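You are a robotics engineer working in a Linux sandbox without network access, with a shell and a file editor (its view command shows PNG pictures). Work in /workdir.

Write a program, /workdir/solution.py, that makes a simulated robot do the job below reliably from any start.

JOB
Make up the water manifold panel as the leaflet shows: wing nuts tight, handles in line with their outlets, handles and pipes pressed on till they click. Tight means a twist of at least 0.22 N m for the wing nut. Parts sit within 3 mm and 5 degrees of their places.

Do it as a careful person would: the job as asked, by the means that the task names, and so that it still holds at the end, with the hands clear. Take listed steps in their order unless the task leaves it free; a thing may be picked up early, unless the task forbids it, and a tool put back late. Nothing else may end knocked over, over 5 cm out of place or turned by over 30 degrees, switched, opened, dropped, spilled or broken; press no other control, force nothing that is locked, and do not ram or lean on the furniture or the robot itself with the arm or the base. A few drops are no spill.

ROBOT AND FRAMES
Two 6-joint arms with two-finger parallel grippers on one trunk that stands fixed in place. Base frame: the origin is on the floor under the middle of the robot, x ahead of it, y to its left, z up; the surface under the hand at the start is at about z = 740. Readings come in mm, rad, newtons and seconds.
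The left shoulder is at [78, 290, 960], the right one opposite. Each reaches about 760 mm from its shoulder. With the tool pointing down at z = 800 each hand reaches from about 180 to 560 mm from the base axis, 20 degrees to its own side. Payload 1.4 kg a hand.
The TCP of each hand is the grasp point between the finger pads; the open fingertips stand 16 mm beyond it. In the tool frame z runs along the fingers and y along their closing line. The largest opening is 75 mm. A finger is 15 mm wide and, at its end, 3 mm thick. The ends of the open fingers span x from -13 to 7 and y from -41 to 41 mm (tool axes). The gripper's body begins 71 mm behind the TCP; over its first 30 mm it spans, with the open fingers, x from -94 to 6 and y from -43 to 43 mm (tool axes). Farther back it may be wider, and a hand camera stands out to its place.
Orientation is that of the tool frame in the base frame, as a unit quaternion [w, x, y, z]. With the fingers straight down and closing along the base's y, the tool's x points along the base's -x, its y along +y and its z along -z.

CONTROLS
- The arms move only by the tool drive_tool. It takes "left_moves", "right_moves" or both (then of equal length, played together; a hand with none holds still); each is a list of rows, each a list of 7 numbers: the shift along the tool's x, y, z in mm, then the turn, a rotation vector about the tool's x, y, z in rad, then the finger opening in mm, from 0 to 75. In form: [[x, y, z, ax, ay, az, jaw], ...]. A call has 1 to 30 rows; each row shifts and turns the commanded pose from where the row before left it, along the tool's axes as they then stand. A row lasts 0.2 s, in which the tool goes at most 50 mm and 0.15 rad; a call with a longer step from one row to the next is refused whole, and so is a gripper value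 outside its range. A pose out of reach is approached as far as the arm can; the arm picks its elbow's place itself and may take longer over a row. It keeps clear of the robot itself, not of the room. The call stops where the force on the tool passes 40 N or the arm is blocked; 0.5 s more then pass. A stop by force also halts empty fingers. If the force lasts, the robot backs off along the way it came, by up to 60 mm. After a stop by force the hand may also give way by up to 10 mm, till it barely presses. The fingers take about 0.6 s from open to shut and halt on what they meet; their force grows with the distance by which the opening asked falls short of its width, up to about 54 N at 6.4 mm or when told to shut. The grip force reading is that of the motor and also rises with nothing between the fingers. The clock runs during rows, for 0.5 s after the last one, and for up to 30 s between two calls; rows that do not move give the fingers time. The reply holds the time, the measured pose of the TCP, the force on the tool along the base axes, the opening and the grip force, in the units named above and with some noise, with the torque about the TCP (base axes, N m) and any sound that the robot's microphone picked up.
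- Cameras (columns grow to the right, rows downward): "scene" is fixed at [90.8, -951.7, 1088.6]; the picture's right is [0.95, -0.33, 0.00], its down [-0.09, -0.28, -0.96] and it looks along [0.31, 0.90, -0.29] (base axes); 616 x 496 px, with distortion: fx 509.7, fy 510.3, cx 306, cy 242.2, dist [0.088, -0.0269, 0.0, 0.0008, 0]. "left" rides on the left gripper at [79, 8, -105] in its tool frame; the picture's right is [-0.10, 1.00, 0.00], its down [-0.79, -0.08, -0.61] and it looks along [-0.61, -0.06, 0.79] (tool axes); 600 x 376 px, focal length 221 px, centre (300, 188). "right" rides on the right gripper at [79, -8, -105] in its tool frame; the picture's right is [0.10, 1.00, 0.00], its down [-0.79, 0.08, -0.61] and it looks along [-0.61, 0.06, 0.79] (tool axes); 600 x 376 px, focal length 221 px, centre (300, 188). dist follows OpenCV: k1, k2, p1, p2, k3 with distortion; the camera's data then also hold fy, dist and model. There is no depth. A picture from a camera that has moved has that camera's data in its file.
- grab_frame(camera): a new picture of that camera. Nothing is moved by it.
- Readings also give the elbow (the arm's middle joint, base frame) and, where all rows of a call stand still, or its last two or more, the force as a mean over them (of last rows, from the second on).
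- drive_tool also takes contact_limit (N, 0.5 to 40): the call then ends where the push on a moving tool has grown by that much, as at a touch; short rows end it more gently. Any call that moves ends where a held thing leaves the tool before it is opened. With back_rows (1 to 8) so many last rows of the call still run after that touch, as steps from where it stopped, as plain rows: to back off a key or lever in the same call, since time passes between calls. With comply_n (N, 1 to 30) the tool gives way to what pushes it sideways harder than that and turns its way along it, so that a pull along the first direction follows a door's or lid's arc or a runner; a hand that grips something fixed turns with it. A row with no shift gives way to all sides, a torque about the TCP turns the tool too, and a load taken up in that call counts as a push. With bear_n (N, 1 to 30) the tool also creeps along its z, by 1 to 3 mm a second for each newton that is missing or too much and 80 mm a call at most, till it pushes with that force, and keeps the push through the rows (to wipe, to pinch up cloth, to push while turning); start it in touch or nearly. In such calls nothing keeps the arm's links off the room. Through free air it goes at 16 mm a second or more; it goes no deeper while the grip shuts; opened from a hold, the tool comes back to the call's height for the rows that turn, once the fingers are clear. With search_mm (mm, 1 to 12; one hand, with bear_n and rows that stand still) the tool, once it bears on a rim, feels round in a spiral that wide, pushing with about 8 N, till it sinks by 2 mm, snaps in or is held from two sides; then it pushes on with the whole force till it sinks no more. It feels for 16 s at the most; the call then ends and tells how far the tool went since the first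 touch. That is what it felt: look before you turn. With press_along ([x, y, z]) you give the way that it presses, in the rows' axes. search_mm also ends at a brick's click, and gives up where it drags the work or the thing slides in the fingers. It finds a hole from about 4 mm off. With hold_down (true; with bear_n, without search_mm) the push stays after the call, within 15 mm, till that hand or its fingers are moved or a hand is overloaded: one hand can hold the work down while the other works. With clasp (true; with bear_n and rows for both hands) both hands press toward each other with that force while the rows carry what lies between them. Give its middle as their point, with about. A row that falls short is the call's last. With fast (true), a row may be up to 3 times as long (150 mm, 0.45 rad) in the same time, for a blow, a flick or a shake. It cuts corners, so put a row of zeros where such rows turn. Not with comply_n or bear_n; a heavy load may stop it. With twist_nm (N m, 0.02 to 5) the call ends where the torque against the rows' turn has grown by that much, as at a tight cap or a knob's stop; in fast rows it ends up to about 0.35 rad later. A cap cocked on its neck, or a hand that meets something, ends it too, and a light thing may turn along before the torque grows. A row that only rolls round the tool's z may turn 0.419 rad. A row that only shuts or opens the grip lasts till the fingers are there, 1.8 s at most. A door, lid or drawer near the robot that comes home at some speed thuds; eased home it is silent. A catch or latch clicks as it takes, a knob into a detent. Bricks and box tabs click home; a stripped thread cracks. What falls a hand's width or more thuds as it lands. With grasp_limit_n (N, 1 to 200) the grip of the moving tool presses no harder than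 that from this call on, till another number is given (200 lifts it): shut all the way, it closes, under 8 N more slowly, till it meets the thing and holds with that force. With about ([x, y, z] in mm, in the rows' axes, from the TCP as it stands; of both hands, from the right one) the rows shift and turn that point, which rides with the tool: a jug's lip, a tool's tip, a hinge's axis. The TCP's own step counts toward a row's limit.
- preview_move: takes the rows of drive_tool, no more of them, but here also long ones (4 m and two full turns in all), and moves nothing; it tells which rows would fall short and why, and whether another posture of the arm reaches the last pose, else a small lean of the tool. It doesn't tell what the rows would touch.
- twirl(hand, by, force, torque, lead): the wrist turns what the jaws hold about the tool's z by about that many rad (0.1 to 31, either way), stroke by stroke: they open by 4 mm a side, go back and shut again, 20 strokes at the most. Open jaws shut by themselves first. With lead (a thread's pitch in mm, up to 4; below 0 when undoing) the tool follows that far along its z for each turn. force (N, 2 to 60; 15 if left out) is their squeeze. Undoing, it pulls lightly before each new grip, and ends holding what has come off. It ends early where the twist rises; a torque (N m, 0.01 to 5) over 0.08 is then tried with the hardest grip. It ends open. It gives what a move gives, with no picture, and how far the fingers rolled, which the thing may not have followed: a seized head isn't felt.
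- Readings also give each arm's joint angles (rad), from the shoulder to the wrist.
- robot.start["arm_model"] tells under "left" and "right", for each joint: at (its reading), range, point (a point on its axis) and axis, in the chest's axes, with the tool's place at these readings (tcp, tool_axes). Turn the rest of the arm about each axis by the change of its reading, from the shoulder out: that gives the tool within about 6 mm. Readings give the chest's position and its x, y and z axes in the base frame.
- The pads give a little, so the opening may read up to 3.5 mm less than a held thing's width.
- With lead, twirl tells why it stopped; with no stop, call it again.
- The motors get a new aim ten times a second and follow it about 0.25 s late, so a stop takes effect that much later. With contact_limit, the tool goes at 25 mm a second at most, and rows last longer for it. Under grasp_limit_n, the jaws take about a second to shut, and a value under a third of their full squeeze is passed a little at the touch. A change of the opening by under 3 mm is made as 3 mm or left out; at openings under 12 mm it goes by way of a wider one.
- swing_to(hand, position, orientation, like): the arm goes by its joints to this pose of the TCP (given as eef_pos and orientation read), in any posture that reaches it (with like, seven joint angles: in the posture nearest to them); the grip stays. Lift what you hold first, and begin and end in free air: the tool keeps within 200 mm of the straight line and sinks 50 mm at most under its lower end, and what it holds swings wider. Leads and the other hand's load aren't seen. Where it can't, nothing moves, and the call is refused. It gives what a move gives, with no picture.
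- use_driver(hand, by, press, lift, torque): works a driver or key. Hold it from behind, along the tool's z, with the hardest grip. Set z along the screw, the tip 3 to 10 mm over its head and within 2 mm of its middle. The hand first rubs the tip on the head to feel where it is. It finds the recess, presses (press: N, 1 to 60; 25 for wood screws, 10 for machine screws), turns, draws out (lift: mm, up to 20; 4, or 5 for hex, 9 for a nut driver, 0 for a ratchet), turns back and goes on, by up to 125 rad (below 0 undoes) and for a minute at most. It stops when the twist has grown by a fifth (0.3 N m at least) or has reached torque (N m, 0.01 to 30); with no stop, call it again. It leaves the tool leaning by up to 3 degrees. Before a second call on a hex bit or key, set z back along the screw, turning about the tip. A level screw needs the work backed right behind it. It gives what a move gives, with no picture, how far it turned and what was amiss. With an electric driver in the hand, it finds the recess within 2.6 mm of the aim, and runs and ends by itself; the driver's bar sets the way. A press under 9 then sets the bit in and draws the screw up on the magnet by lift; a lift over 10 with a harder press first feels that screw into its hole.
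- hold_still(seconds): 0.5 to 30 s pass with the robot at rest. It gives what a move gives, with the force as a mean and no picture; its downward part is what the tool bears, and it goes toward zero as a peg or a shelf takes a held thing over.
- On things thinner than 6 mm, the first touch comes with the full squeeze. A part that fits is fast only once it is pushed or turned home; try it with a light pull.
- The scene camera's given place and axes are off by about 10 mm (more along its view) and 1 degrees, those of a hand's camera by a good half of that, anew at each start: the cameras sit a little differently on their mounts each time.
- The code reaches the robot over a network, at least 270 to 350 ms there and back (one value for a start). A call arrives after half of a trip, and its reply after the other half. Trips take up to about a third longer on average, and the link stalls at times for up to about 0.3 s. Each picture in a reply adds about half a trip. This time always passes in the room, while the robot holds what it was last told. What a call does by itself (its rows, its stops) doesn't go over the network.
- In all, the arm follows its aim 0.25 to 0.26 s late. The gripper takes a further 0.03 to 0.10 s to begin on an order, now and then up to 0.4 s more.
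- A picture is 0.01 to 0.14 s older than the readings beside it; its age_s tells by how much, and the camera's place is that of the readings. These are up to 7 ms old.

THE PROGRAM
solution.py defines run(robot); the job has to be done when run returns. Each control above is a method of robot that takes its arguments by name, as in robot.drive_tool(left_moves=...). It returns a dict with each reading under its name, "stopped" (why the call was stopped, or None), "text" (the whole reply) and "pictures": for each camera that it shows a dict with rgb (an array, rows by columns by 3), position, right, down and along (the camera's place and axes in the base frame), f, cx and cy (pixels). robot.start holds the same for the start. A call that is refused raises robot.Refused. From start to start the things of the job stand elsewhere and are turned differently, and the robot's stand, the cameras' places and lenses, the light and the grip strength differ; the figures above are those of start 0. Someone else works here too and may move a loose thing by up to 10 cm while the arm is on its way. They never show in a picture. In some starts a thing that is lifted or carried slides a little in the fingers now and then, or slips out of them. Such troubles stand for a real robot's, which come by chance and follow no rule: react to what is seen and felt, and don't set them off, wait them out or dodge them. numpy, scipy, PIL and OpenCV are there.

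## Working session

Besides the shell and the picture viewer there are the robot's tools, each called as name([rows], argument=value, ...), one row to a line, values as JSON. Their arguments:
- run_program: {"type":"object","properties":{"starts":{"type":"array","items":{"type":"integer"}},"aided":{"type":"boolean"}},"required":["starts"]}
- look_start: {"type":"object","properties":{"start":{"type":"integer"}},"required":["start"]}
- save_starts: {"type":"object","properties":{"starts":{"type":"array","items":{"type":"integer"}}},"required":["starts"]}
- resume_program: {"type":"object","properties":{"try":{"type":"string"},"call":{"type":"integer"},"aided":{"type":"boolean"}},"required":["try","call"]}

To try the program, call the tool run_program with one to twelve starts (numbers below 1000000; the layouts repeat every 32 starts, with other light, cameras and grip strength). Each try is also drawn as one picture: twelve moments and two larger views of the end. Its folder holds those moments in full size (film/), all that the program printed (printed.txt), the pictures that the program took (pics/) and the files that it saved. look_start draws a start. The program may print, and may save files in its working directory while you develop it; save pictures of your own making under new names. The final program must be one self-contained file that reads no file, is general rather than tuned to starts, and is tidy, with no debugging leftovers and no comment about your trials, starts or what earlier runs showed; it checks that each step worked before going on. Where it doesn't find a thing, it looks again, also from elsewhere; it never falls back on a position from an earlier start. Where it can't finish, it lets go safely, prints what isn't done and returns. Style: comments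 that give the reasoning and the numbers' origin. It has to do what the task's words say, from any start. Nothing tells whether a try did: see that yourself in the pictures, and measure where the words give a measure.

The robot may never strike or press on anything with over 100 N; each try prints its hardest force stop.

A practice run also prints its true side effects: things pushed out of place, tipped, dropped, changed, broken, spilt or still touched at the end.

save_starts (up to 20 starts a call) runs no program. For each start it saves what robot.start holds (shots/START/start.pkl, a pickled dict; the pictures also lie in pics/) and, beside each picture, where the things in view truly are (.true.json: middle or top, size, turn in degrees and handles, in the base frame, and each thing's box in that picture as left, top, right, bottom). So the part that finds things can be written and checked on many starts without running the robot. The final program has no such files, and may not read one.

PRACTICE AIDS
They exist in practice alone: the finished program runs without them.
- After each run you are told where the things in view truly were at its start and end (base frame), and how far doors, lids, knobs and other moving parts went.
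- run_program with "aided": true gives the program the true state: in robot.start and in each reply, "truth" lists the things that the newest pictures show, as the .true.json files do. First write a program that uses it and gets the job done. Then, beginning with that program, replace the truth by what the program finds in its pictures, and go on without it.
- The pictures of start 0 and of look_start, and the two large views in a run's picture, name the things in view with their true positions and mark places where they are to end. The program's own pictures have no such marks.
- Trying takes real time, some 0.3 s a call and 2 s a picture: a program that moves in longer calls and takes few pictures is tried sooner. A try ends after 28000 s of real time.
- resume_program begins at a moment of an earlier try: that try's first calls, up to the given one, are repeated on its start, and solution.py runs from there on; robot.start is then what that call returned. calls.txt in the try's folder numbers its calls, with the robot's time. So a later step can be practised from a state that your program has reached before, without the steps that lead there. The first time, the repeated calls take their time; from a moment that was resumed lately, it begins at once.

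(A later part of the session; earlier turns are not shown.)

```bash
cd /workdir; cat src/work.py
```

```text
# ---------------------------------------------------------------- looking

class Part(Thing):
    def __init__(self, world, kind):
        super().__init__(world, kind.name, kind.shape)
        self.kind, self.seat = kind, None   # the seat is set once it is fitted
        self.way = self.width = None        # how it was last gripped, and how wide it is there
        self.home = None                    # where it lay when it was first taken up
        self.stops = 0                      # how often it has been set down since its turn came
        self.cornered = False               # no grip was found for it where it lies
        self.colour = kind.shape.stuff[0]
        self.tight, self.stalls = False, 0  # of a nut: how many strokes in a row the twist has ended

    @property
    def middle(self):
        return carry(self.T, self.shape.middle[None])[0]

    @property
    def exposed(self):
        """Whether it lies beside the tray, in front of which the bench ends after 40 mm."""
        return self.middle[2] < MAT_Z + 3

    def doubt(self, yaw, tilt, level, height):
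        """The covariance of its pose when it may have turned about its middle and shifted."""
        A = adjoint(pose(None, self.shape.middle))
        return A @ spread(self.T[2, :3], yaw, tilt, level, height) @ A.T

    def lay(self, T, carrier, *doubt):
        self.put(T, 0, carrier)
        self.loosen(self.doubt(*doubt))
        self.misses = 0


class Lookout:
    """The robot with all that it knows about the work, and how it comes to know it."""
    SURE, LOST = 0.55, 0.36   # a thing's share of matched edges: it is surely there; it is not
    HIGH = MAT_Z + 125        # the fingers keep above this till all tall things are found

    def __init__(self, robot):
        self.robot, self.world = robot, World()
        self.surveyed = self.troubled = False
        self.arms = left, right = [Arm(self.world, robot, hand) for hand in ('left', 'right')]
        left.other, right.other = right, left
        for arm in self.arms:   # its own fingers tell how each camera sits
            view = View(arm, robot.start['pictures'][arm.hand])
            arm.set(view.q)
            self.world.fit(view, [arm.fingers], 3, 32)
        self.panel, self.tray = Thing(self.world, 'panel', panel_shape()), Thing(self.world, 'tray', tray_shape())
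        self.leaflet = Ghost(leaflet_shape(), pose(None, [190, 0, BENCH_Z - MAT_Z]), self.tray)   # till seen: right behind it

        def several(kind, count):
            return [Part(self.world, kind) for _ in range(count)]

        self.manifolds = {colour: several(manifold_kind(colour), 1) for colour in (RED, BLUE)}
        self.pipes = {colour: several(pipe_kind(colour), 3) for colour in (RED, BLUE)}
        self.handles = {colour: several(handle_kind(colour), 3) for colour in (RED, BLUE)}
        self.bars, self.nuts = several(bar_kind(), 2), several(nut_kind(), 2)
        self.parts = [m for m in self.world.members if isinstance(m, Part)]
        Thing(self.world, 'stand', stand_shape(), 0, rough=True).local = np.eye(4)
        self.blank = self.world.save()

    def standing(self, but=()):
        """All that has been found and is not in a hand."""
        return [t for t in self.world.things() if not isinstance(t.carrier, Arm) and t not in but]

    def loose(self):
        return [part for part in self.parts if part.seat is None and part.local is not None]

    def relief(self, posts=(), but=(), more=()):
        return Relief(self.standing(but) + [self.leaflet] * (self.tray.local is not None) + list(more), posts)

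    def nearest(self, point):
        return min(self.arms, key=lambda arm: np.linalg.norm(point - arm.chain.point[0]))

    def look(self, arm, watch=None, doubt=(0.08, 0.05, 2.5, 1), turns=(0,)):
        """Takes a picture and fits all that is known to it; the watched part may have moved, and turned by one of these angles."""
        world, view = self.world, arm.picture()
        things = self.standing() + [arm.fingers] + [arm.held] * (arm.held is not None)
        ground = [self.panel, self.tray] + [part for part in self.parts if part.seat is not None]
        before, fits = world.save(), []
        # Where the picture and the model disagree, the arm's play has flipped or the panel was shoved.
        for play, shove in ((0, 0), (4, 0), (1, 5)):
            world.restore(before)
            arm.loosen(play)
            self.panel.loosen(spread(Z, shove / 200, 0, shove, 0))
            view.report = world.fit(view, things)
            share = view.share(*ground)
            fits.append((self.SURE if share is None else share - 0.05 * len(fits), view.report, world.save()))
            if fits[-1][0] >= self.SURE:
                break
        share, view.report, after = max(fits, key=lambda fit: fit[0])
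        world.restore(after if share > self.LOST else before)
        if arm.held is not None:   # it may have slid along the pads or turned between them
            A = adjoint(inv(arm.held.local) @ pose(None, [0, 0, 8]))
            play, good = ([0.01, 0.05, 0.01, 2.5, 0.3, 2.5], 0.5) if arm.held.kind.small else ([0.04, 0.2, 0.06, 3.5, 0.4, 3.5], 0.76)
            self._refit(view, arm.held, A @ np.diag(np.square(play)) @ A.T, good=good)
        if watch is not None:
            self._refit(view, watch, watch.doubt(*doubt), turns)
        for thing in self.parts + [self.panel]:
            share = view.share(thing)
            if share is not None:
                thing.misses = 0 if share > self.SURE else thing.misses + (share < self.LOST)
        world.even_out(view)
        view.anchor(self.panel if self.tray.local is None else self.tray)
        return view

    def _refit(self, view, part, cov, turns=(0,), good=0.76):
        """Fits a part that matches poorly again, with more freedom, and keeps that if it is clearly better."""
        if view.share(part) is None:
            return
        (first, length), saved = view.report[part], self.world.save()
        best = saved
        for turn in turns:
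            if view.share(part) < good:   # at its true pose a part mostly matches better than this
                self.world.restore(saved)
                part.local = part.local @ pose(spin(Z, turn))
                part.loosen(cov)
                share, seen = self.world.fit(view, [part], 3).get(part, (0, 0))
                if share > max(first + 0.1, view.share(part)) and seen > max(0.7 * length, 25):
                    view.report[part], best = (share, seen), self.world.save()
        self.world.restore(best)

    def viewpoint(self, arm, target, relief, distance, low, unlike=()):
        """A near pose from which the hand's camera sees the point freely and from a new side."""
        count = 3000
        azimuth, lean, roll, u, v, far = DICE.uniform([-np.pi, 0, -np.pi, -0.3, -0.5, distance[0]],
                                                      [np.pi, 0.75, np.pi, 0.3, -0.25, distance[1]], (count, 6)).T
        R = tool(azimuth, lean, roll)
        seen = carry(arm.lens, unit(np.c_[u, v, np.ones(count)]) * far[:, None])
        T = poses(R, target - np.einsum('nij,nj->ni', R, seen))
        T = T[T[:, 2, 3] > low + 16]
        T = T[arm.reaches(T, relief) > 0.1]
        eyes = (T @ arm.lens)[:, :3, 3]
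        sights = unit(eyes - target)
        cost = np.linalg.norm((arm.chain.ik(T)[0] - arm.q) * [1, 1, 1, 0.5, 0.5, 0.3], axis=1) + 6 * (0.75 - sights[:, 2]).clip(0)
        for sight in unlike:
            cost += 6 * (0.65 - np.linalg.norm(sights - sight, axis=1)).clip(0)
        best = np.argsort(cost)[:300]
        best = best[(arm.clearance(T[best], relief) > arm.CLEAR) & ~relief.hides(eyes[best], target)]
        return T[best[0]] if len(best) else None

    def park(self, arm):
        if abs(arm.q - arm.rest).max() > 0.2:
            arm.go(arm.true(arm.rest), self.relief(), 0)

    def visit(self, arm, target, distance, low, unlike=()):
        """Takes the camera to where it sees the point, from farther off if need be; tells whether it could."""
        self.park(arm.other)
        relief = self.relief(arm.other.column)
        for more in (0, 70, 160):
            T = self.viewpoint(arm, target, relief, np.add(distance, more), low, [unit(v.camera[:3, 3] - target) for v in unlike])
            if T is not None and arm.way_to(arm.reading(T), relief) is not None:
                arm.go(T, relief)
                return True
        return False

    def inspect(self, target, above, count=2, **how):
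        """Looks closely at a point from so many sides, with the fingers at least so far above it."""
        arm, views = self.nearest(target), []
        for _ in range(count):
            if self.visit(arm, target, (165, 200), target[2] + above, views):
                views.append(self.look(arm, **how))
        return views

    def find_panel(self, arm, fresh):
        """Finds the panel by its two strips and looks at it till the arm's errors are known."""
        self.park(arm.other)
        good, tried = [], []
        for turn in range(16):
            if fresh:   # from about 300 mm out the camera sees the bench up to the leaflet; the arm pans till the strips show
                azimuth = -arm.side * (0.65, 1.0, 0.3, 1.3, 0)[turn % 5]
                p = arm.chain.point[0] + spin(UP, azimuth) @ [(330, 270, 360, 300)[turn // 5], 0, 0]
                arm.go(pose(tool(azimuth, 0.05), [p[0], p[1], MAT_Z + 240]), self.relief(arm.other.column))
            elif not self.visit(arm, self.panel.T[:3, 3], (260, 330) if good else (320, 380), self.HIGH, tried[-3:]):
                continue
            view, saved = arm.picture(), self.world.save()
            strips = find_strips(view)
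            if strips and fresh:
                hot, cold = strips
                self.panel.put(pose(spin(UP, np.arctan2(*(hot - cold)[1::-1])), (hot + cold) / 2 - 4 * UP), spread(Z, 0.2, 0.001, 40, 0.1))
            if strips and len(good) < 2:
                pin(self.world, view, self.panel, [[108.2, 0, 4], [-108.2, 0, 4]], strips, 4)
            if strips or good:
                view.report = self.world.fit(view, [self.panel, arm.fingers], 3)
            if (view.share(self.panel) or 0) > 0.5:
                fresh = False
                self.world.even_out(view)
                good.append(view)
            else:
                self.world.restore(saved)
            if not fresh:
                view.anchor(self.panel)
                tried.append(view)
            if len(good) == 4:
                return
        raise Trouble('the %s camera does not find the panel' % arm.hand)

    def track_panel(self, view):
        """Fits the panel and all that is on it from random places within the 10 cm by which it may have been moved."""
        things = [thing for thing in self.standing() if self.panel in (thing, thing.carrier)]
        self.world.fit(view, [self.tray, view.limb.fingers])
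        T, saved = self.panel.T, self.world.save()
        best = self.SURE, saved
        for k in range(60):
            shift = spin(UP, 2.4 * k) @ X * 16 * k ** 0.5   # a sunflower's spiral covers the ground evenly
            self.world.restore(saved)
            self.panel.put(moved(T @ pose(spin(Z, DICE.normal() * min(k / 50, 0.1))), shift), spread(Z, 0.12, 0.002, 16, 0.2))
            view.report = self.world.fit(view, [self.panel], 3, 34)
            if (view.share(self.panel) or 0) > self.LOST:
                view.report = self.world.fit(view, things + [self.tray])
                best = max(best, (view.share(*things) or 0, self.world.save()), key=lambda fit: fit[0])
            if best[0] > 0.7:
                break
        self.world.restore(best[1])
        return best[0] > self.SURE

    def find_panel_again(self):
        arm, views = self.nearest(self.panel.T[:3, 3]), []
        for _ in range(4):
            if self.visit(arm, self.panel.T[:3, 3], (300, 360), self.HIGH + 40, views):
                views.append(arm.picture())
                found = self.track_panel(views[-1])
                views[-1].anchor(self.tray)
                if found:
                    self.panel.misses = 0
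                    return self.inspect(self.panel.T[:3, 3], 130)
        raise Trouble('I do not find the panel again')

    def find_tray(self, arm):
        """The panel lies about in the tray's middle; the mat's rim tells where exactly."""
        T = moved(self.panel.T, (MAT_Z - BOARD_Z) * UP)
        for turn in range(6):
            guess = pose(self.panel.T[:3, :3] @ spin(Z, np.pi * (self.panel.T[0, 0] < 0)), T[:3, 3])
            if self.visit(arm, carry(guess, np.array([[-40 + 15 * turn, arm.side * 230, 0]]))[0], (290, 350), self.HIGH):
                view, saved = arm.picture(), self.world.save()
                self.world.fit(view, [self.panel, arm.fingers])
                self.tray.put(guess, spread(Z, 0.06, 0.001, 15 + 10 * turn, 0.3))
                view.report = self.world.fit(view, [self.tray, self.panel], 4, 50)
                if (view.share(self.tray) or 0) > 0.55:
                    return
                self.world.restore(saved)
        raise Trouble('I do not find the tray')

    def find_leaflet(self, views):
        """The leaflet's foot is where the bench's wood ends behind the tray."""
        grid = np.mgrid[190:300:3, -150:151:10, 0:1][..., 0].transpose(1, 2, 0) + (BENCH_Z - MAT_Z) * UP
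        wood = clues(views, self.standing(), WOOD, carry(self.tray.T, grid)).mean(1)
        self.leaflet.local[0, 3] = grid[np.argmax(wood <= 0.5 * wood.max()), 0, 0] - 3

    def recognise(self, part, views, point, reach):
        """How well the pictures show such a part near the point, its pose there, and whether it leans."""
        search = Search(views, part.kind, point, reach, self.standing([part]))
        if not search.patches:
            return 0, None, False
        T, leans = search.lying(Relief(self.standing([part])))
        return search.share(T) * (0.93 if leans else 1), T, leans

    def accept(self, part, share, T, leans):
        if share > part.kind.least:
            part.lay(T, self.tray, 0.05, 0.1 if leans else 0.015, 1.5, 1.5 if leans else 0.4)
            part.misses = 2 * (leans or share < part.kind.least + 0.08)   # then it wants a closer look
        return share > part.kind.least

    def hunches(self, kind, views, count):
        """The places that most likely hold an unknown part of this kind."""
        places = np.mgrid[-230:250:4, -520:521:4, 0:1][..., 0].transpose(1, 2, 0)
        grid = carry(self.tray.T, places)
        grid[..., 2] = Relief(self.standing()).top(grid) + min(kind.shape.radius / 3, 20 if kind.mass else 8)
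        density = clues(views, self.standing(), kind.pattern.own, grid)
        density[(places[..., 0] > self.leaflet.local[0, 3] - 10) & (abs(places[..., 1]) < 260)] = 0
        density[(abs(places[..., :2]) > [165, 400]).any(2)] *= 0.6   # the room beyond the bench shows there too
        density = cv2.GaussianBlur(density, (0, 0), kind.shape.radius / 11)
        peaks = (density == cv2.dilate(density, np.ones((int(kind.shape.radius / 4) * 2 + 1,) * 2))) & (density > 0.03)
        return grid[peaks][np.argsort(-density[peaks])[:count]]

    def pick_out(self, parts, views):
        """Finds in these pictures those of the parts that are still missing."""
        self.find_pipes(views)
        for kind in dict.fromkeys(part.kind for part in parts if part.local is None):
            missing, found = [part for part in parts if part.kind is kind and part.local is None], []
            for point in self.hunches(kind, views, 2 * len(missing) + 3):
                found.append(self.recognise(missing[0], views, point, 8 + kind.shape.radius / 3))
                if sum(share > kind.least + 0.1 for share, _, _ in found) == len(missing):
                    break
            for share, T, leans in sorted(found, key=lambda find: -find[0]):
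                taken = [part.middle for part in self.parts if part.local is not None]
                if missing and share and all(np.linalg.norm(carry(T, kind.shape.middle[None]) - p) > 14 for p in taken):
                    if self.accept(missing[0], share, T, leans):
                        missing.pop(0)

    def find_pipes(self, views):
        """Which colour of pipe stands in each of the tray's blocks, if any."""
        for x, y in [(x, side * y) for x, y in RACK for side in (1, -1)]:
            T = self.tray.T @ pose(None, [x, y, 0])
            axis = carry(T, np.outer(np.arange(26, 80, 4), UP))
            shares = {colour: clues(views, [self.panel, self.tray], colour, axis).mean() for colour in self.pipes}
            colour = max(shares, key=shares.get)
            missing = [pipe for pipe in self.pipes[colour] if pipe.local is None]
            if missing and shares[colour] > 0.4 and all(np.linalg.norm(part.middle - axis[5]) > 20 for part in self.loose()):
                missing[0].lay(T, self.tray, 0.01, 0.015, 1, 0.3)

    def stations(self, arm):
        """Points that together show one arm's half of the tray and of the bench round it."""
        places = (150, 60), (30, 240), (90, 370), (-110, 360), (-130, 220), (-150, 70)
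        return carry(self.tray.T, np.array([(x, arm.side * y, 0) for x, y in places]))

    def survey(self):
        """Calibrates each arm on the panel and looks over its half of the tray."""
        views = []
        if self.troubled:   # begin afresh, with the other arm
            self.world.restore(self.blank)
            self.arms.reverse()
        for arm in self.arms:
            arm.jaw = 0.0   # shut fingers hide least
            self.find_panel(arm, self.panel.local is None)
            if self.tray.local is None:
                self.find_tray(arm)
            own = []
            for point in self.stations(arm):
                if self.visit(arm, point, (235, 280), self.HIGH, own[-1:]):
                    own.append(self.look(arm))
            views += own
        self.find_leaflet(views)
        self.pick_out(self.parts, views)
        self.surveyed = True

    def confirm(self, part, point):
        """Looks closely for the part at a point; it stays an obstacle there while the hand is near."""
        views = self.inspect(point, 30 + part.shape.radius / 2)
        part.local = None
        self.find_pipes(views)
        if part.local is None:
            self.accept(part, *self.recognise(part, views, point, 8 + part.shape.radius / 4))
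        part.misses = 0
        return views

    def locate(self, part):
        """Finds a part anew: where I last had it, then round that place, then all over the bench."""
        last, views = self.panel.T[:3, 3], []
        if part.local is not None:
            last, views = part.middle, self.confirm(part, part.middle)
        ring = list(np.append(last[:2], MAT_Z) + spin(UP, np.arange(4) * np.pi / 2) @ [70, 0, 0]) * bool(views)
        corners = carry(self.tray.T, np.array([(x, y, 0) for x in (-150, 0, 150) for y in (-400, -170, 170, 400)]))
        rest = sorted([*corners, *self.stations(self.arms[0]), *self.stations(self.arms[1])], key=lambda p: np.linalg.norm(p - last))
        for point in ring + rest:
            if part.local is None and views:
                self.pick_out([part], views[-4:])
                if part.local is not None:
                    views += self.confirm(part, part.middle)
            if part.local is not None:
                return
            arm = self.nearest(point)
            if self.visit(arm, point, (210, 260), self.HIGH - 20, views[-1:]):
                views.append(self.look(arm))
        raise Trouble('I do not find a %s' % part.name)

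    def review(self, wanted):
        """Finds the wanted part if it is missing, and every loose one that is not where I thought."""
        if self.panel.misses >= 2:
            self.find_panel_again()
        for part in [part for part in self.loose() if part.misses >= 2 and part is not wanted]:
            with suppress(Trouble):   # it is sought again when its turn comes
                self.locate(part)
        if wanted.local is None or wanted.misses >= 2:
            self.locate(wanted)
```

```bash
cd /workdir; cat src/plan.py
```

```text
# ---------------------------------------------------------------- grips and routes

X, Y, Z = np.eye(3)
NEVER = 1e3   # the cost of what cannot be done


def round_about(axis, first, angles):
    return [spin(axis, a) @ first for a in np.radians(angles)]


class Kind:
    """A sort of part: its shape, how it can lie, what turns leave it the same, and how it can be held.

    A pinch is a point of the part, the closing lines through it, its width there, how far
    beyond the TCP that point may lie, and a cost that grows as the hold gets less sure.
    grips[i, k] is the tool's pose in the part's axes: the i-th way to hold it, in its k-th like copy.
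    least is the share of its edges that a search must match; grey parts match other things more easily."""
    CLEAR = 5   # mm between each open finger and the part

    def __init__(self, name, shape, rests, same, pinches, least=0.35, mass=0.0, topples=False):
        self.name, self.shape, self.least, self.mass, self.topples = name, shape, least, mass, topples
        self.small = shape.radius < 30
        self.rests = [self.resting(spin(X, np.radians(a))) for a in rests]
        self.same = np.array([pose(R, shape.middle * Z - R @ (shape.middle * Z)) for R in same])
        self.flip = pose(spin(X, np.pi), shape.middle - spin(X, np.pi) @ shape.middle)
        self.pattern = Pattern(shape)
        grips = []
        for point, lines, width, depths, cost in pinches:
            for y in lines:
                for z in round_about(y, unit(np.cross(y, np.cross(y, Z)) if abs(y[2]) < 0.9 else X), range(0, 360, 10)):
                    R = np.array([np.cross(y, z), y, z]).T
                    # The pad's middle lies 2 mm to the fingers' wide side; near their tips it holds less well.
                    grips += [(pose(R, point - R @ [-2 + max(d - 10, 0) / 2, 0, d]), width, d, cost + max(d - 6, 0) ** 2 / 40) for d in depths]
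        T, width, depth, cost = map(np.array, zip(*grips))
        fits = shape.depth(carry(T, skin(width)), 1).max(1) < 0.8
        for way in (0, 8, 16, 28):
            fits[fits] = shape.depth(carry(backed(T[fits], way), skin(width[fits] + 2 * self.CLEAR)), 3).max(1) < -2
        self.grips, self.width, self.depth, self.cost = self.same @ T[fits, None], width[fits], depth[fits], cost[fits]
        self.opening, self.by_tips = self.width + 2 * self.CLEAR, self.small & (self.width > 30)

    def risk(self, way, lying, T, exposed=False):
        """What it costs more to pinch a part by its tips: near the bench's edge, or where it lies on its side.

        There it may roll on its hub, though seldom under a hand that leans less than 30 degrees."""
        rolls = 25 * (lean_of(T) - 0.52).clip(0) * (abs(lying[..., 2, 2]) < 0.7)
        return self.by_tips[way] * (rolls + exposed * (3 + 10 * lean_of(T) + 3 * self.cost[way]))

    def distrust(self, way):
        """A grip has failed: from now on it and those like it cost more."""
        alike = (self.grips[:, :, :3, 2] @ self.grips[way, 0, :3, 2] > 0.9).any(1)
        self.cost += 2 * (alike & (self.width == self.width[way]) & (self.depth >= self.depth[way]))

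    def resting(self, R):
        """The pose in which the part, turned so, touches a plane with its middle over the origin."""
        return pose(R, np.r_[-(R @ self.shape.middle)[:2], -(self.shape.corners @ R[2]).min()])


def manifold_kind(colour):
    side = 1 if colour == RED else -1
    # The middle branch lies under the centre of mass; the body offers room between the branches.
    pinches = [(np.array([side * x, 0, 0]), round_about(X, k * Y, range(-30, 31, 10)), 20.3, (8,), 0) for x in (33, 41) for k in (1, -1)]
    pinches += [(np.array([0, y, 0]), round_about(Y, k * X, range(-30, 31, 10)), 30.4, (8,), 0.6) for y in (25, -25) for k in (1, -1)]
    return Kind('hot manifold' if colour == RED else 'cold manifold', manifold_shape(colour), (0,), [np.eye(3)], pinches, 0.4, 0.3)


def bar_kind():
    pinches = [(np.array([x, 0, z]), [Y], 16, depths, abs(x) / 60 + cost) for x in (-45, -36, -26, 0, 26, 36, 45) for z in (3.5, 8.5)
               for depths, cost in (((8, 11), 0), ((12.5,), 3))]
    pinches += [(np.array([x, 0, 6]), [Z], 12, (8, 11, 12.5), abs(x) / 60) for x in (-42, -24, 0, 24, 42)]
    same = [spin(Z, a) @ spin(X, b) for a in (0, np.pi) for b in (0, np.pi)]
    return Kind('clamp bar', bar_shape(), (0, 90), same, pinches, 0.48, topples=True)


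def nut_kind():
    # The wings' tips slope, so the very ends of the fingers are good for turning it but hardly for lifting it.
    pinches = [(np.array([0, 0, 6.5]), [Y], 14.8, (8, 11), 0), (np.array([0, 0, 13.5]), [X], 37.6, (8, 10.5), 0.3),
               (np.array([0, 0, 14.5]), [X], 37.6, (12.5,), 7), (np.array([0, 0, 5.5]), [Z, -Z], 11, (13.5,), 0)]
    return Kind('wing nut', nut_shape(), (0, 90, 180), [np.eye(3), spin(Z, np.pi)], pinches, 0.53)


def handle_kind(colour):
    pinches = [(np.array([0, 0, 10]), [Y], 16, (7, 10, 12), 0), (np.array([0, 0, 10]), [X], 40, (7, 10, 12), 0.1),
               (np.array([0, 0, 8.5]), [Z, -Z], 17, (10,), 0.1)]
    return Kind('red handle' if colour == RED else 'blue handle', handle_shape(colour), (0, 87, 180),
                [np.eye(3), spin(Z, np.pi)], pinches)


def pipe_kind(colour):
    pinches = [(np.array([0, 0, 72]), [X], 16, (0, 9), 0)]
    same = [spin(Z, a) @ spin(X, b) for a in np.radians(range(0, 360, 15)) for b in (0, np.pi)]
    return Kind('red pipe' if colour == RED else 'blue pipe', pipe_shape(colour), (0, 90), same, pinches, 0.42)


def lean_of(T):
    return np.arccos(np.clip(-T[..., 2, 2], -1, 1))


def pose_costs(arm, relief, T, opening, rise):
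    """What it costs to have the open hand at each of these poses, and to get to and from them."""
    shape, opening, T = T.shape[:-2], np.broadcast_to(opening, T.shape[:-2]).ravel(), T.reshape(-1, 4, 4)
    lean, cost = lean_of(T), np.full(len(T), 2 * NEVER)
    # The gripper's body meets the bench at a lean of about 55 degrees; only higher up can it lean more.
    ok = np.nonzero(lean < np.minimum(0.95 + (T[:, 2, 3] - BOARD_Z).clip(0) / 150, 1.5))[0]
    room, slack = np.full((2, len(T)), 9.)
    for way in (lambda T: T, lambda T: backed(T, 35), lambda T: moved(T, rise * UP)):
        room[ok] = np.minimum(room[ok], arm.reaches(way(T[ok]), relief))
        ok = ok[room[ok] > 0.04]
    for way in (0, 14, 35):
        slack[ok] = np.minimum(slack[ok], relief.slack(backed(T[ok], way), opening[ok]))
        cost[ok] = NEVER + 0.55 - slack[ok]   # tells a search how near it has come
        ok = ok[slack[ok] > 0.55]
    blind = relief.hides((backed(T[ok], 15) @ arm.lens)[:, :3, 3], T[ok, :3, 3], 45, 2)
    # A closing line that slopes shoves the part with its lower finger.
    cost[ok] = (lean[ok] / 0.6) ** 2 + 1.2 / slack[ok] ** 2 + 0.08 / room[ok] + 3 * T[ok, 2, 1] ** 2 + 2 * blind
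    return cost.reshape(shape)


def picks(arm, relief, bare, part):
    """For each way to hold the part: the cost and the pose of the best pick where it lies.

    bare is the relief without the part: on it, the jaws must be free to shut. In a tight place
    the hand may stand somewhat askew or aside, as the shutting jaws square the part."""
    kind = part.kind
    way, copy = np.nonzero(arm.room(part.T @ kind.grips) > -0.3)
    way, copy = (index[lean_of(part.T @ kind.grips[way, copy]) < 1.6] for index in (way, copy))
    small = min(25 / kind.shape.radius, 1)
    # The usual turns, shifts and gap beside each finger. Met askew at its tips, a part would spin out.
    usuals = np.where(kind.by_tips[:, None], [0.06, 0.07, 0.06, 1.5, 3, 1, 4], [0.22, 0.07, 0.3 * small, 4, 3, 3, 4])
    off, tried = np.zeros((len(way), 7)), []
    for turn in range(4):
        pinch = pose(None, [-2, 0, 10])
        T = part.T @ kind.grips[way, copy] @ pinch @ poses(rot(off[:, :3]), off[:, 3:6]) @ inv(pinch)
        opening = np.minimum(kind.width[way] + 2 * (kind.CLEAR + off[:, 6]), 75)
        cost = pose_costs(arm, relief, T, opening, 30) + ((off / usuals[way]) ** 2).sum(1)
        for share in (0, 0.5):
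            ok = np.nonzero(cost < NEVER)[0]
            cost[ok] += NEVER * (bare.slack(T[ok], kind.width[way[ok]] * (1 - share) + opening[ok] * share) < 0.2)
        tried.append((way, cost, T))
        if not len(way) or cost.min() < 2 and not turn:
            break
        parents = np.repeat(np.argsort(cost)[:250], 14)
        way, copy, usual = way[parents], copy[parents], usuals[way[parents]]
        off = (off[parents] + DICE.normal(size=(len(way), 7)) * usual * 0.7 ** (turn + 1)).clip(-1.8 * usual, 1.8 * usual)
        off[:, 5] = np.maximum(off[:, 5], np.minimum(kind.depth[way] - 13, 0))   # the pads must still cover it
    way, cost, T = map(np.concatenate, zip(*tried))
    cost += kind.risk(way, part.T, T, part.exposed)
    best = [(2 * NEVER, None)] * len(kind.grips)
    for i in np.argsort(-cost):
        best[way[i]] = cost[i], T[i]
    return best


def eased(places, grips, kind):
    """The poses in which to let a part go so that it settles at these places.

    A small part rights itself from about 40 degrees, so up to 18 of a strong lean are saved.
    A bar that was taken up on its edge is let go 43 degrees from flat; it falls flat from 53."""
    T = places @ grips
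    axis, tilt = unit(np.cross(UP, T[..., :3, 2]) + 1e-9), (lean_of(T) - 0.45).clip(0, 0.31) * kind.small
    if kind.topples:
        axis = places[..., :3, 0] * np.sign((places[..., :3, 0] * axis).sum(-1, keepdims=True))
        tilt = 0.75 * (abs(T[..., 2, 1] * places[..., 2, 2]) > 0.9)
    R = rot((axis * tilt[..., None]).reshape(-1, 3)).reshape(T.shape[:-2] + (3, 3))
    middle = carry(places, kind.shape.middle[None])[..., 0, :]
    return poses(R, middle - np.einsum('...ij,...j->...i', R, middle) + (0.5 + 10 * tilt[..., None]) * UP) @ places


def shoves(arm, relief, bare):
    """The cost, first pose and shift of the best push of the shut fingers that takes a cornered part into the open.

    The part is what the relief has more than the bare one. I reckon that it goes straight, or 2 mm aside along a wall."""
    own = (relief.height > bare.height).astype('u1')
    floor = np.median(bare.height[own > 0])
    free = cv2.distanceTransform((abs(bare.height - floor) < 3).astype('u1'), cv2.DIST_L2, 3).ravel().clip(0, 25)
    walls = cv2.erode(bare.height, np.ones((5, 5))).ravel() > floor + 3
    rim = max(cv2.findContours(own, cv2.RETR_EXTERNAL, cv2.CHAIN_APPROX_NONE)[0], key=len)[:, 0, ::-1]
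    dx, dy = (slope[tuple(rim.T)] for slope in np.gradient(cv2.GaussianBlur(own.astype('f4'), (0, 0), 2)))
    rim = rim + relief.CORNER

    def rate(place, slant, back, length, *attitude):
        k = (place * (len(rim) - 1)).astype(int)
        way = spin(UP, np.arctan2(dy, dx)[k] + slant)[..., 0]
        gone = rim[::len(rim) // 40 + 1] + np.linspace(0, 1, 7)[:, None, None, None] * (way[:, :2] * length[:, None])[:, None]
        blocked, room = walls[bare.cells(gone)].sum(2), free[bare.cells(gone[::6])]
        far = np.linalg.norm(gone[::6].mean(2) - arm.chain.point[0, :2], axis=2)
        before, after = room.min(2) + room.mean(2) - ((far - 360) / 35) ** 2   # about 360 mm out the hand can lean every way
        tip, shift, R = np.c_[rim[k], 0 * k] - way * back[:, None], way * (back + length)[:, None], tool(*attitude)
        shares = np.linspace(0, 1, 7)
        tip[:, 2] = bare.top(tip + shares[:, None, None] * shift, 2).max(0) + 3.5
        T = poses(R, tip - R @ [1, 0, FINGER[0, 0]])
        cost = 3 * NEVER * ((blocked > blocked[0]).any(0) | (after < before + 3) | (tip[:, 2] > relief.top(rim[k], 3) - 4))
        for share in shares:
            ok = np.nonzero(cost < 2 * NEVER)[0]
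            cost[ok] = np.maximum(cost[ok], pose_costs(arm, bare if share else relief, moved(T[ok], share * shift[ok]), 0, 30))
        return cost + (3 * slant ** 2 + back / 8 + length / 30 - (after - before) / 3) * (cost < NEVER), T, shift

    # The rubber tips hold on a face while they push within about 35 degrees of square to it.
    low, high = np.array([(0, 1), (-0.6, 0.6), (5, 28), (12, 70), (-4, 4), (0, 0.95), (-4, 4)]).T
    trials = DICE.uniform(low, high, (20000, 7))
    for size in 0.4, 0.25, 0.15, 0.1, 0.06, 0.04, 0.02, 0.01:   # each young trial differs from its parent in some respects
        best = trials[np.argsort(rate(*trials.T)[0])[:120]]
        steps = DICE.normal(size=(2400, 7)) * (DICE.random((2400, 7)) < 0.4) * size * (high - low)
        trials = np.vstack([best, (np.repeat(best, 20, 0) + steps).clip(low, high)])
    return min(zip(*rate(*trials.T)), key=lambda shove: shove[0])


class Route:
    """The cheapest way of a part to one of its goals, set down and gripped anew as often as needed."""

    def __init__(self, part, picks, reliefs, goals, goal_costs, stops):
        kind, self.part, self.picks, self.reliefs = part.kind, part, picks, reliefs
        self.toll = 4 + 2 * max(part.stops - 2, 0)   # what a stop costs; it grows, so that no part goes round in circles
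        self.places = {arm: np.broadcast_to(goals[:, None, None], (len(goals),) + kind.grips.shape) for arm in reliefs}
        self.then = {arm: goal_costs(arm, reliefs[arm], goals[:, None, None] @ kind.grips, kind.opening[:, None]) for arm in reliefs}
        self.goals = len(goals)
        self._choose()
        if self.cost > 2 * self.toll and len(stops):
            self._add_stops(stops[:, None, None])
            self._choose()

    def _costs(self, arm, T):
        return pose_costs(arm, self.reliefs[arm], T, self.part.kind.opening[:, None], 30)

    def _add_stops(self, stops):
        kind, arms = self.part.kind, list(self.reliefs)
        drops = eased(stops, kind.grips, kind)
        risk = kind.risk(np.arange(len(kind.grips))[:, None], stops, stops @ kind.grips)
        up = np.array([(self._costs(arm, stops @ kind.grips) + risk).min(2) + kind.cost for arm in arms])
        down = np.array([self._costs(arm, drops @ kind.grips) + self.toll for arm in arms])
        onward = np.array([self.then[arm].min((0, 2)) for arm in arms])
        for _ in range(4):
            value = (up + onward[:, None]).min((0, 2))
            onward = np.minimum(onward, (down.min(3) + value[:, None]).min(1))
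        self.stops = stops[:, 0, 0]
        for arm, costs in zip(arms, down):
            self.places[arm] = np.concatenate([self.places[arm], drops])
            self.then[arm] = np.concatenate([self.then[arm], costs + value[:, None, None]])

    def _choose(self):
        kind = self.part.kind
        totals = {arm: [pick[0] for pick in self.picks[arm]] + kind.cost + self.then[arm].min((0, 2)) for arm in self.reliefs}
        self.arm = arm = min(totals, key=lambda arm: totals[arm].min())
        self.way, self.cost = totals[arm].argmin(), totals[arm].min()
        then = self.then[arm][:, self.way]
        place, copy = np.unravel_index(then.argmin(), then.shape)
        if self.cost >= NEVER:
            return
        self.pick = inv(self.part.T) @ self.picks[arm][self.way][1]
        # Of the like copies of the grip, one is the pick's as the part lies, and one suits the next place.
        self.grip = min(kind.grips[self.way], key=lambda G: np.dot(apart(G, self.pick), (1, 100)))
        self.hold = kind.grips[self.way, copy]
        self.goal = place if place < self.goals else None
        self.target = self.places[arm][place, self.way, copy]
        self.settled = self.target if place < self.goals else self.stops[place - self.goals]
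```

```bash
cd /workdir; cat src/find.py
```

```text
# ---------------------------------------------------------------- finding things

def colour_mask(view, colour):
    a, b = np.moveaxis(tint(cv2.GaussianBlur(view.rgb, (0, 0), 0.7) * view.limb.balance), -1, 0)
    return {RED: (a > 0.17) & (a > 0.9 * b), BLUE: (b < -0.13) & (a < -0.02), WOOD: b > 0.1}[colour]


def blobs(mask, least):
    count, labels, stats, _ = cv2.connectedComponentsWithStats(mask.astype('u1'))
    return [np.argwhere(labels == k)[:, ::-1].astype(float) for k in range(1, count) if stats[k, 4] >= least]


def ground(view, uv, z):
    """Where the pixels' rays meet a level plane."""
    C = view.limb.camera
    rays = view.rays(uv) @ C[:3, :3].T
    return C[:3, 3] + rays * (z - C[2, 3]) / np.minimum(rays[..., 2:], -0.05)


def find_strips(view):
    """The middles of the panel's hot and cold strips: two parallel 150 x 26 mm patches, 216 mm apart."""
    strips = {}
    for colour in (RED, BLUE):
        strips[colour] = []
        for uv in blobs(colour_mask(view, colour), 80):
            corners = cv2.boxPoints(cv2.minAreaRect(ground(view, uv, BOARD_Z + 4)[:, :2].astype('f4')))
            short, long = sorted([corners[1] - corners[0], corners[2] - corners[1]], key=np.linalg.norm)
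            sizes = np.linalg.norm([long, short], axis=1)
            if 115 < sizes[0] < 200 and 15 < sizes[1] < 50 and view.inside(uv, 1).all():
                strips[colour].append((np.append(corners.mean(0), BOARD_Z + 4), np.append(unit(long), 0)))
    pairs = [(abs(np.linalg.norm(a - b) - 216) / 55 + abs(u @ unit(a - b)) / 0.3 + abs(v @ unit(a - b)) / 0.3, a, b)
             for a, u in strips[RED] for b, v in strips[BLUE]]
    misfit, hot, cold = min(pairs, key=lambda pair: pair[0], default=(9, None, None))
    return (hot, cold) if misfit < 1.8 else None


def pin(world, view, thing, local, seen, sigma):
    """Draws points of a thing toward the lines of sight through where they seem to be."""
    limb = view.limb
    sights = unit(carry(inv(limb.camera), np.array(seen)))
    A, J, miss = thing.jacobian() - limb.jacobian(camera=True), [], []
    for p, sight in zip(carry(thing.T, np.array(local, float)), sights @ limb.camera[:3, :3].T):
        across = np.eye(3) - np.outer(sight, sight)
        J.append(np.c_[np.cross(p, across), across] @ A)
        miss.append(across @ (limb.camera[:3, 3] - p))
    world.measure(np.vstack(J), np.concatenate(miss), sigma)


def slopes(rgb):
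    """The picture's gradients as a tensor (uu, uv, vv) of trace 1, and how much of an edge each pixel is."""
    smooth = cv2.GaussianBlur(rgb, (0, 0), 0.7)
    u, v = (cv2.Sobel(smooth, cv2.CV_32F, *order, scale=1 / 8) for order in ((1, 0), (0, 1)))
    tensor = np.array([u * u, u * v, v * v]).sum(3)
    size = tensor[0] + tensor[2] + 1e-6
    return tensor / size, size / (size + (2 + 0.025 * smooth.sum(2)) ** 2), size / cv2.dilate(size, None)


def clues(views, things, stuff, points):
    """How much the pictures show at each point that the known things don't explain: that colour, or for grey stuff any edges."""
    total, count = np.zeros((2,) + points.shape[:-1])
    for view in views:
        C, size = view.camera, view.size // 4
        uv = np.mgrid[:size[1], :size[0]][::-1].reshape(2, -1).T * 4 + 1.5
        _, seen, normal, _ = cast(things + view.fingers, C[:3, 3], view.rays(uv) @ C[:3, :3].T)
        seen, upward = seen.reshape(size[::-1]).astype('u1'), normal[:, 2].reshape(size[::-1]) > 0.9
        if stuff in (RED, BLUE):
            sign, known = colour_mask(view, stuff), np.isin(seen, (stuff, HAND))
        elif stuff == WOOD:
            sign, known = colour_mask(view, stuff), seen != NONE
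        else:
            sign = slopes(view.floats)[1] ** 2
            known = (seen != NONE) & ~(np.isin(seen, (MAT, WOOD)) & upward) | (cv2.dilate(seen, None) != seen)
            if stuff == BLACK:   # at least its sides are darker than the mat
                light = view.floats.sum(2)
                sign *= 0.3 + (cv2.erode(light, np.ones((5, 5))) < 0.6 * np.median(np.append(light[2::4, 2::4][seen == MAT], 0)))
        known = cv2.dilate(known.astype('u1'), None)
        p = carry(inv(C), points)
        uv = view.project(p)
        inside = view.inside(uv, 4) & (p[..., 2] > 40)
        u, v = np.moveaxis(np.rint(uv).astype(int) * inside[..., None], -1, 0)
        weight = inside * (known[v // 4, u // 4] == 0) * (250 / np.linalg.norm(p, axis=-1)) ** 4
        total, count = total + weight * sign[v, u], count + weight
    return total / (count + 0.1)


class Pattern:
    """A shape's visible edges as seen from all sides, so that many poses can be tried at once."""
    SIDES, SAMPLES = 260, 56

    def __init__(self, shape):
        self.shape, self.own = shape, shape.stuff[0]
        k = np.arange(self.SIDES) + 0.5
        z, a = 1 - 2 * k / self.SIDES, k * np.pi * (3 - 5 ** 0.5)
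        self.sides = np.c_[np.sqrt(1 - z * z) * np.cos(a), np.sqrt(1 - z * z) * np.sin(a), z]
        self.rows, self.length = np.zeros((self.SIDES, self.SAMPLES, 7), 'f4'), np.zeros(self.SIDES)

    def _learn(self, side):
        shape = self.shape
        eye = shape.middle + self.sides[side] * (170 + shape.radius)
        p, run = np.moveaxis(shape.edges[shape.outline(eye), :2], 1, 0)
        across = np.cross(run, unit(p - eye))
        length = np.linalg.norm(across, axis=1) + 1e-9
        step = 0.5 * across / length[:, None]
        depth, stuff, normal = (a.reshape(3, len(p), -1) for a in shape.cast(eye, unit(np.vstack([p, p - step, p + step]) - eye)))
        border, crease = (stuff[1] != stuff[2])[:, 0], (normal[1] * normal[2]).sum(1) < 0.5
        weight = np.cumsum(length * np.where(border, 1, 0.3 * crease) * (depth[0, :, 0] > np.linalg.norm(p - eye, axis=1) - 0.5))
        inner = (stuff[1:] == self.own)[..., 0]
        rows = np.c_[p, run * np.where(inner[1], -1, 1)[:, None], border & inner.any(0)]
        self.rows[side] = rows[np.searchsorted(weight, (np.arange(self.SAMPLES) + 0.5) / self.SAMPLES * weight[-1])]
        self.length[side] = weight[-1]

    def seen_from(self, eyes):
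        """For each eye: samples (point, way along the edge, whether the own stuff ends there) and their length."""
        side = ((eyes - self.shape.middle) @ self.sides.T).argmax(1)
        for k in np.unique(side[self.length[side] == 0]):
            self._learn(k)
        return self.rows[side], self.length[side]


class Patch:
    """The piece of a picture round a point, as tables of how well an edge of each direction fits at each pixel."""
    WAYS, WIDTHS = 16, (3.5, 2.2, 1.3, 0.7)

    def __init__(self, view, pattern, point, reach, things):
        self.pattern, self.from_base = pattern, inv(view.camera)
        p = carry(self.from_base, point[None])[0]
        self.distance = np.linalg.norm(p)
        pixels = view.f * self.distance / p[2] ** 2   # to the mm, at the most
        scale = min(1, 70 / (pixels * pattern.shape.radius))
        half = int((pattern.shape.radius + reach) * pixels * scale) + 6
        self.f, self.centre = view.f * scale, (view.centre - view.project(p)) * scale + half
        grid = np.mgrid[:2 * half + 1, :2 * half + 1][::-1].transpose(1, 2, 0)
        uv = ((grid - self.centre) / scale + view.centre).astype('f4')
        rgb = cv2.GaussianBlur(view.floats, (0, 0), 0.5 / scale) if scale < 0.8 else view.floats
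        rgb = cv2.remap(rgb, uv, None, cv2.INTER_CUBIC, borderMode=cv2.BORDER_REPLICATE).clip(0)
        tensor, edge, ridge = slopes(rgb)
        # What stands in front of the point's level hides it; there a pose is neither right nor wrong.
        C, coarse = view.camera, uv[::3, ::3]
        rays = view.rays(coarse.reshape(-1, 2)) @ C[:3, :3].T
        depth, stuff = cast(things + view.fingers, C[:3, 3], rays)[:2]
        hidden = (np.minimum(depth, 1e4) * rays[:, 2] + C[2, 3] > point[2] + 4) & (depth < self.distance + 10) | (stuff == HAND)
        hidden = cv2.dilate(hidden.reshape(coarse.shape[:2]).astype('u1'), np.ones((2, 2)))
        self.open = (hidden[grid[..., 1] // 3, grid[..., 0] // 3] == 0) & view.inside(uv)
        self.open[[0, -1]] = self.open[:, [0, -1]] = False
        usual = np.array(TINTS[pattern.own], 'f4')
        rgb = cv2.GaussianBlur(rgb, (0, 0), 0.7)
        off = (tint(rgb * view.limb.balance) - usual[:2]) / usual[2:] * (1 - gloom(rgb) * (pattern.own == BLACK))
        suits = (0.08 + np.exp(-0.5 * (off ** 2).sum(2))).clip(0, 0.5) / 0.5
        tables = []
        for a in np.arange(self.WAYS) * 2 * np.pi / self.WAYS:
            c, s = np.cos(a), np.sin(a)
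            plain = edge * ridge ** 0.5 * (tensor[0] * c * c + 2 * tensor[1] * c * s + tensor[2] * s * s) ** 4
            inner, outer = (np.roll(suits, (k * round(2.2 * s), k * round(2.2 * c)), (0, 1)) for k in (1, -1))
            tables += [plain, plain * inner * (1 - 0.6 * outer * (pattern.own in (RED, BLUE)))]
        tables = np.stack(tables, -1).astype('f4')
        self.tables = [cv2.GaussianBlur(cv2.dilate(tables, np.ones((2 * int(w) + 1,) * 2)), (0, 0), 0.5 + w / 2.5) for w in self.WIDTHS]

    def match(self, T, level):
        """For each pose: the mean fit of its edges where they are in sight, and their length in mm."""
        A = (self.from_base @ T).astype('f4')
        rows, length = self.pattern.seen_from(-np.einsum('nji,nj->ni', A[:, :3, :3], A[:, :3, 3]))
        p, run = carry(A, rows[..., :3]), rows[..., 3:6] @ A[:, :3, :3].transpose(0, 2, 1)
        flat = p[..., :2] / np.maximum(p[..., 2:], 1)
        run = run[..., :2] - flat * run[..., 2:]
        way = np.rint(np.arctan2(-run[..., 0], run[..., 1]) * (self.WAYS / 2 / np.pi)).astype('i4') % self.WAYS
        u, v = np.moveaxis(np.rint(flat * self.f + self.centre).astype('i4').clip(0, len(self.open) - 1), -1, 0)
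        seen = self.open[v, u]
        fit = self.tables[level][v, u, 2 * way + rows[..., 6].astype('i4')]
        return (fit * seen).sum(1) / seen.sum(1).clip(1), length * seen.mean(1)


class Search:
    """Finds a part's pose near a point: random poses, the best of them varied in ever smaller steps."""
    CHANCE = 0.2   # the fit that edges reach by luck

    def __init__(self, views, kind, point, reach, things):
        self.kind, self.point, self.reach = kind, point, reach
        patches = []
        for view in views:
            p = carry(inv(view.camera), point[None])[0]
            if p[2] > 50 and view.inside(view.project(p), 4):
                patches.append((np.linalg.norm(p) ** 2 / p[2], view))
        patches = [Patch(view, kind.pattern, point, reach, things) for _, view in sorted(patches, key=lambda pair: pair[0])[:4]]
        self.patches = sorted(patches, key=lambda patch: -patch.open.mean() * patch.f / patch.distance)[:3]

    def merit(self, T, level):
        return sum((fit - self.CHANCE) * length for fit, length in (patch.match(T, level) for patch in self.patches))

    def share(self, T):
        fit, length = np.array([patch.match(T[None], 2) for patch in self.patches]).reshape(-1, 2).T
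        return fit @ length / max(length.sum(), 6 * self.kind.shape.radius)

    def _vary(self, T, free, size):
        """Copies of poses, turned about the vertical and shifted; the free ones in all six ways."""
        shape = self.kind.shape
        step = DICE.normal(size=(len(T), 6)) * size * DICE.uniform(0.3, 1.3, (len(T), 1))
        step[:, [0, 1, 5]] *= np.where(free[:, None], 1, [0, 0, 0.15])
        R, middle = rot(step[:, :3] * 1.3 / shape.radius) @ T[:, :3, :3], carry(T, shape.middle[None])[:, 0]
        return poses(R, middle + step[:, 3:] - R @ shape.middle)

    def refine(self, T, free, first=0):
        """The best pose that these lead to, and whether it is a free one."""
        pixel = min(patch.distance / patch.f for patch in self.patches)
        for level, keep, brood in ((0, 90, 20), (1, 50, 30), (1, 30, 40), (2, 20, 50), (2, 14, 60), (3, 10, 80), (3, 6, 80))[first:]:
            merit = self.merit(T, level)
            best = np.argsort(-merit * np.where(free, 0.9, 1))[:keep]   # a free pose has more ways to fit by luck
            T, free = T[best], free[best]
            young = self._vary(np.repeat(T, brood, 0), np.repeat(free, brood), 0.9 * Patch.WIDTHS[level] * pixel)
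            young[::brood] = T
            T = young[self.merit(young, level).reshape(-1, brood).argmax(1) + brood * np.arange(len(T))]
            if keep == 30:   # a part that looks much the same either way up must be tried both ways
                T, free = np.concatenate([T, T[:10] @ self.kind.flip]), np.r_[free, free[:10]]
        best = (self.merit(T, 3) * np.where(free, 0.9, 1)).argmax()
        return T[best], free[best]

    def lying(self, relief, count=5000):
        """The best pose that rests on what is there: as on a plane, or at any tilt where the ground has a step."""
        shape = self.kind.shape
        xy = self.point[:2] + DICE.normal(size=(count, 2)) * self.reach / 2.2
        R = spin(UP, DICE.uniform(0, 2 * np.pi, count)) @ np.array(self.kind.rests)[DICE.integers(len(self.kind.rests), size=count), :3, :3]
        heights = relief.top(xy[:200] + DICE.normal(size=(200, 2)) * min(shape.radius / 3, 8))
        free = (np.ptp(heights) > 5) & (np.arange(count) % 2 == 0)
        R = rot(DICE.normal(size=(count, 3)) * [1, 1, 0] * min(12 / shape.radius, 0.5) * free[:, None]) @ R
        p = (shape.hull - shape.middle).astype('f4') @ R.transpose(0, 2, 1).astype('f4')
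        z = (relief.top(xy[:, None] + 0.88 * p[..., :2]) - p[..., 2]).max(1)
        return self.refine(poses(R, np.c_[xy, z] - R @ shape.middle), free)
```

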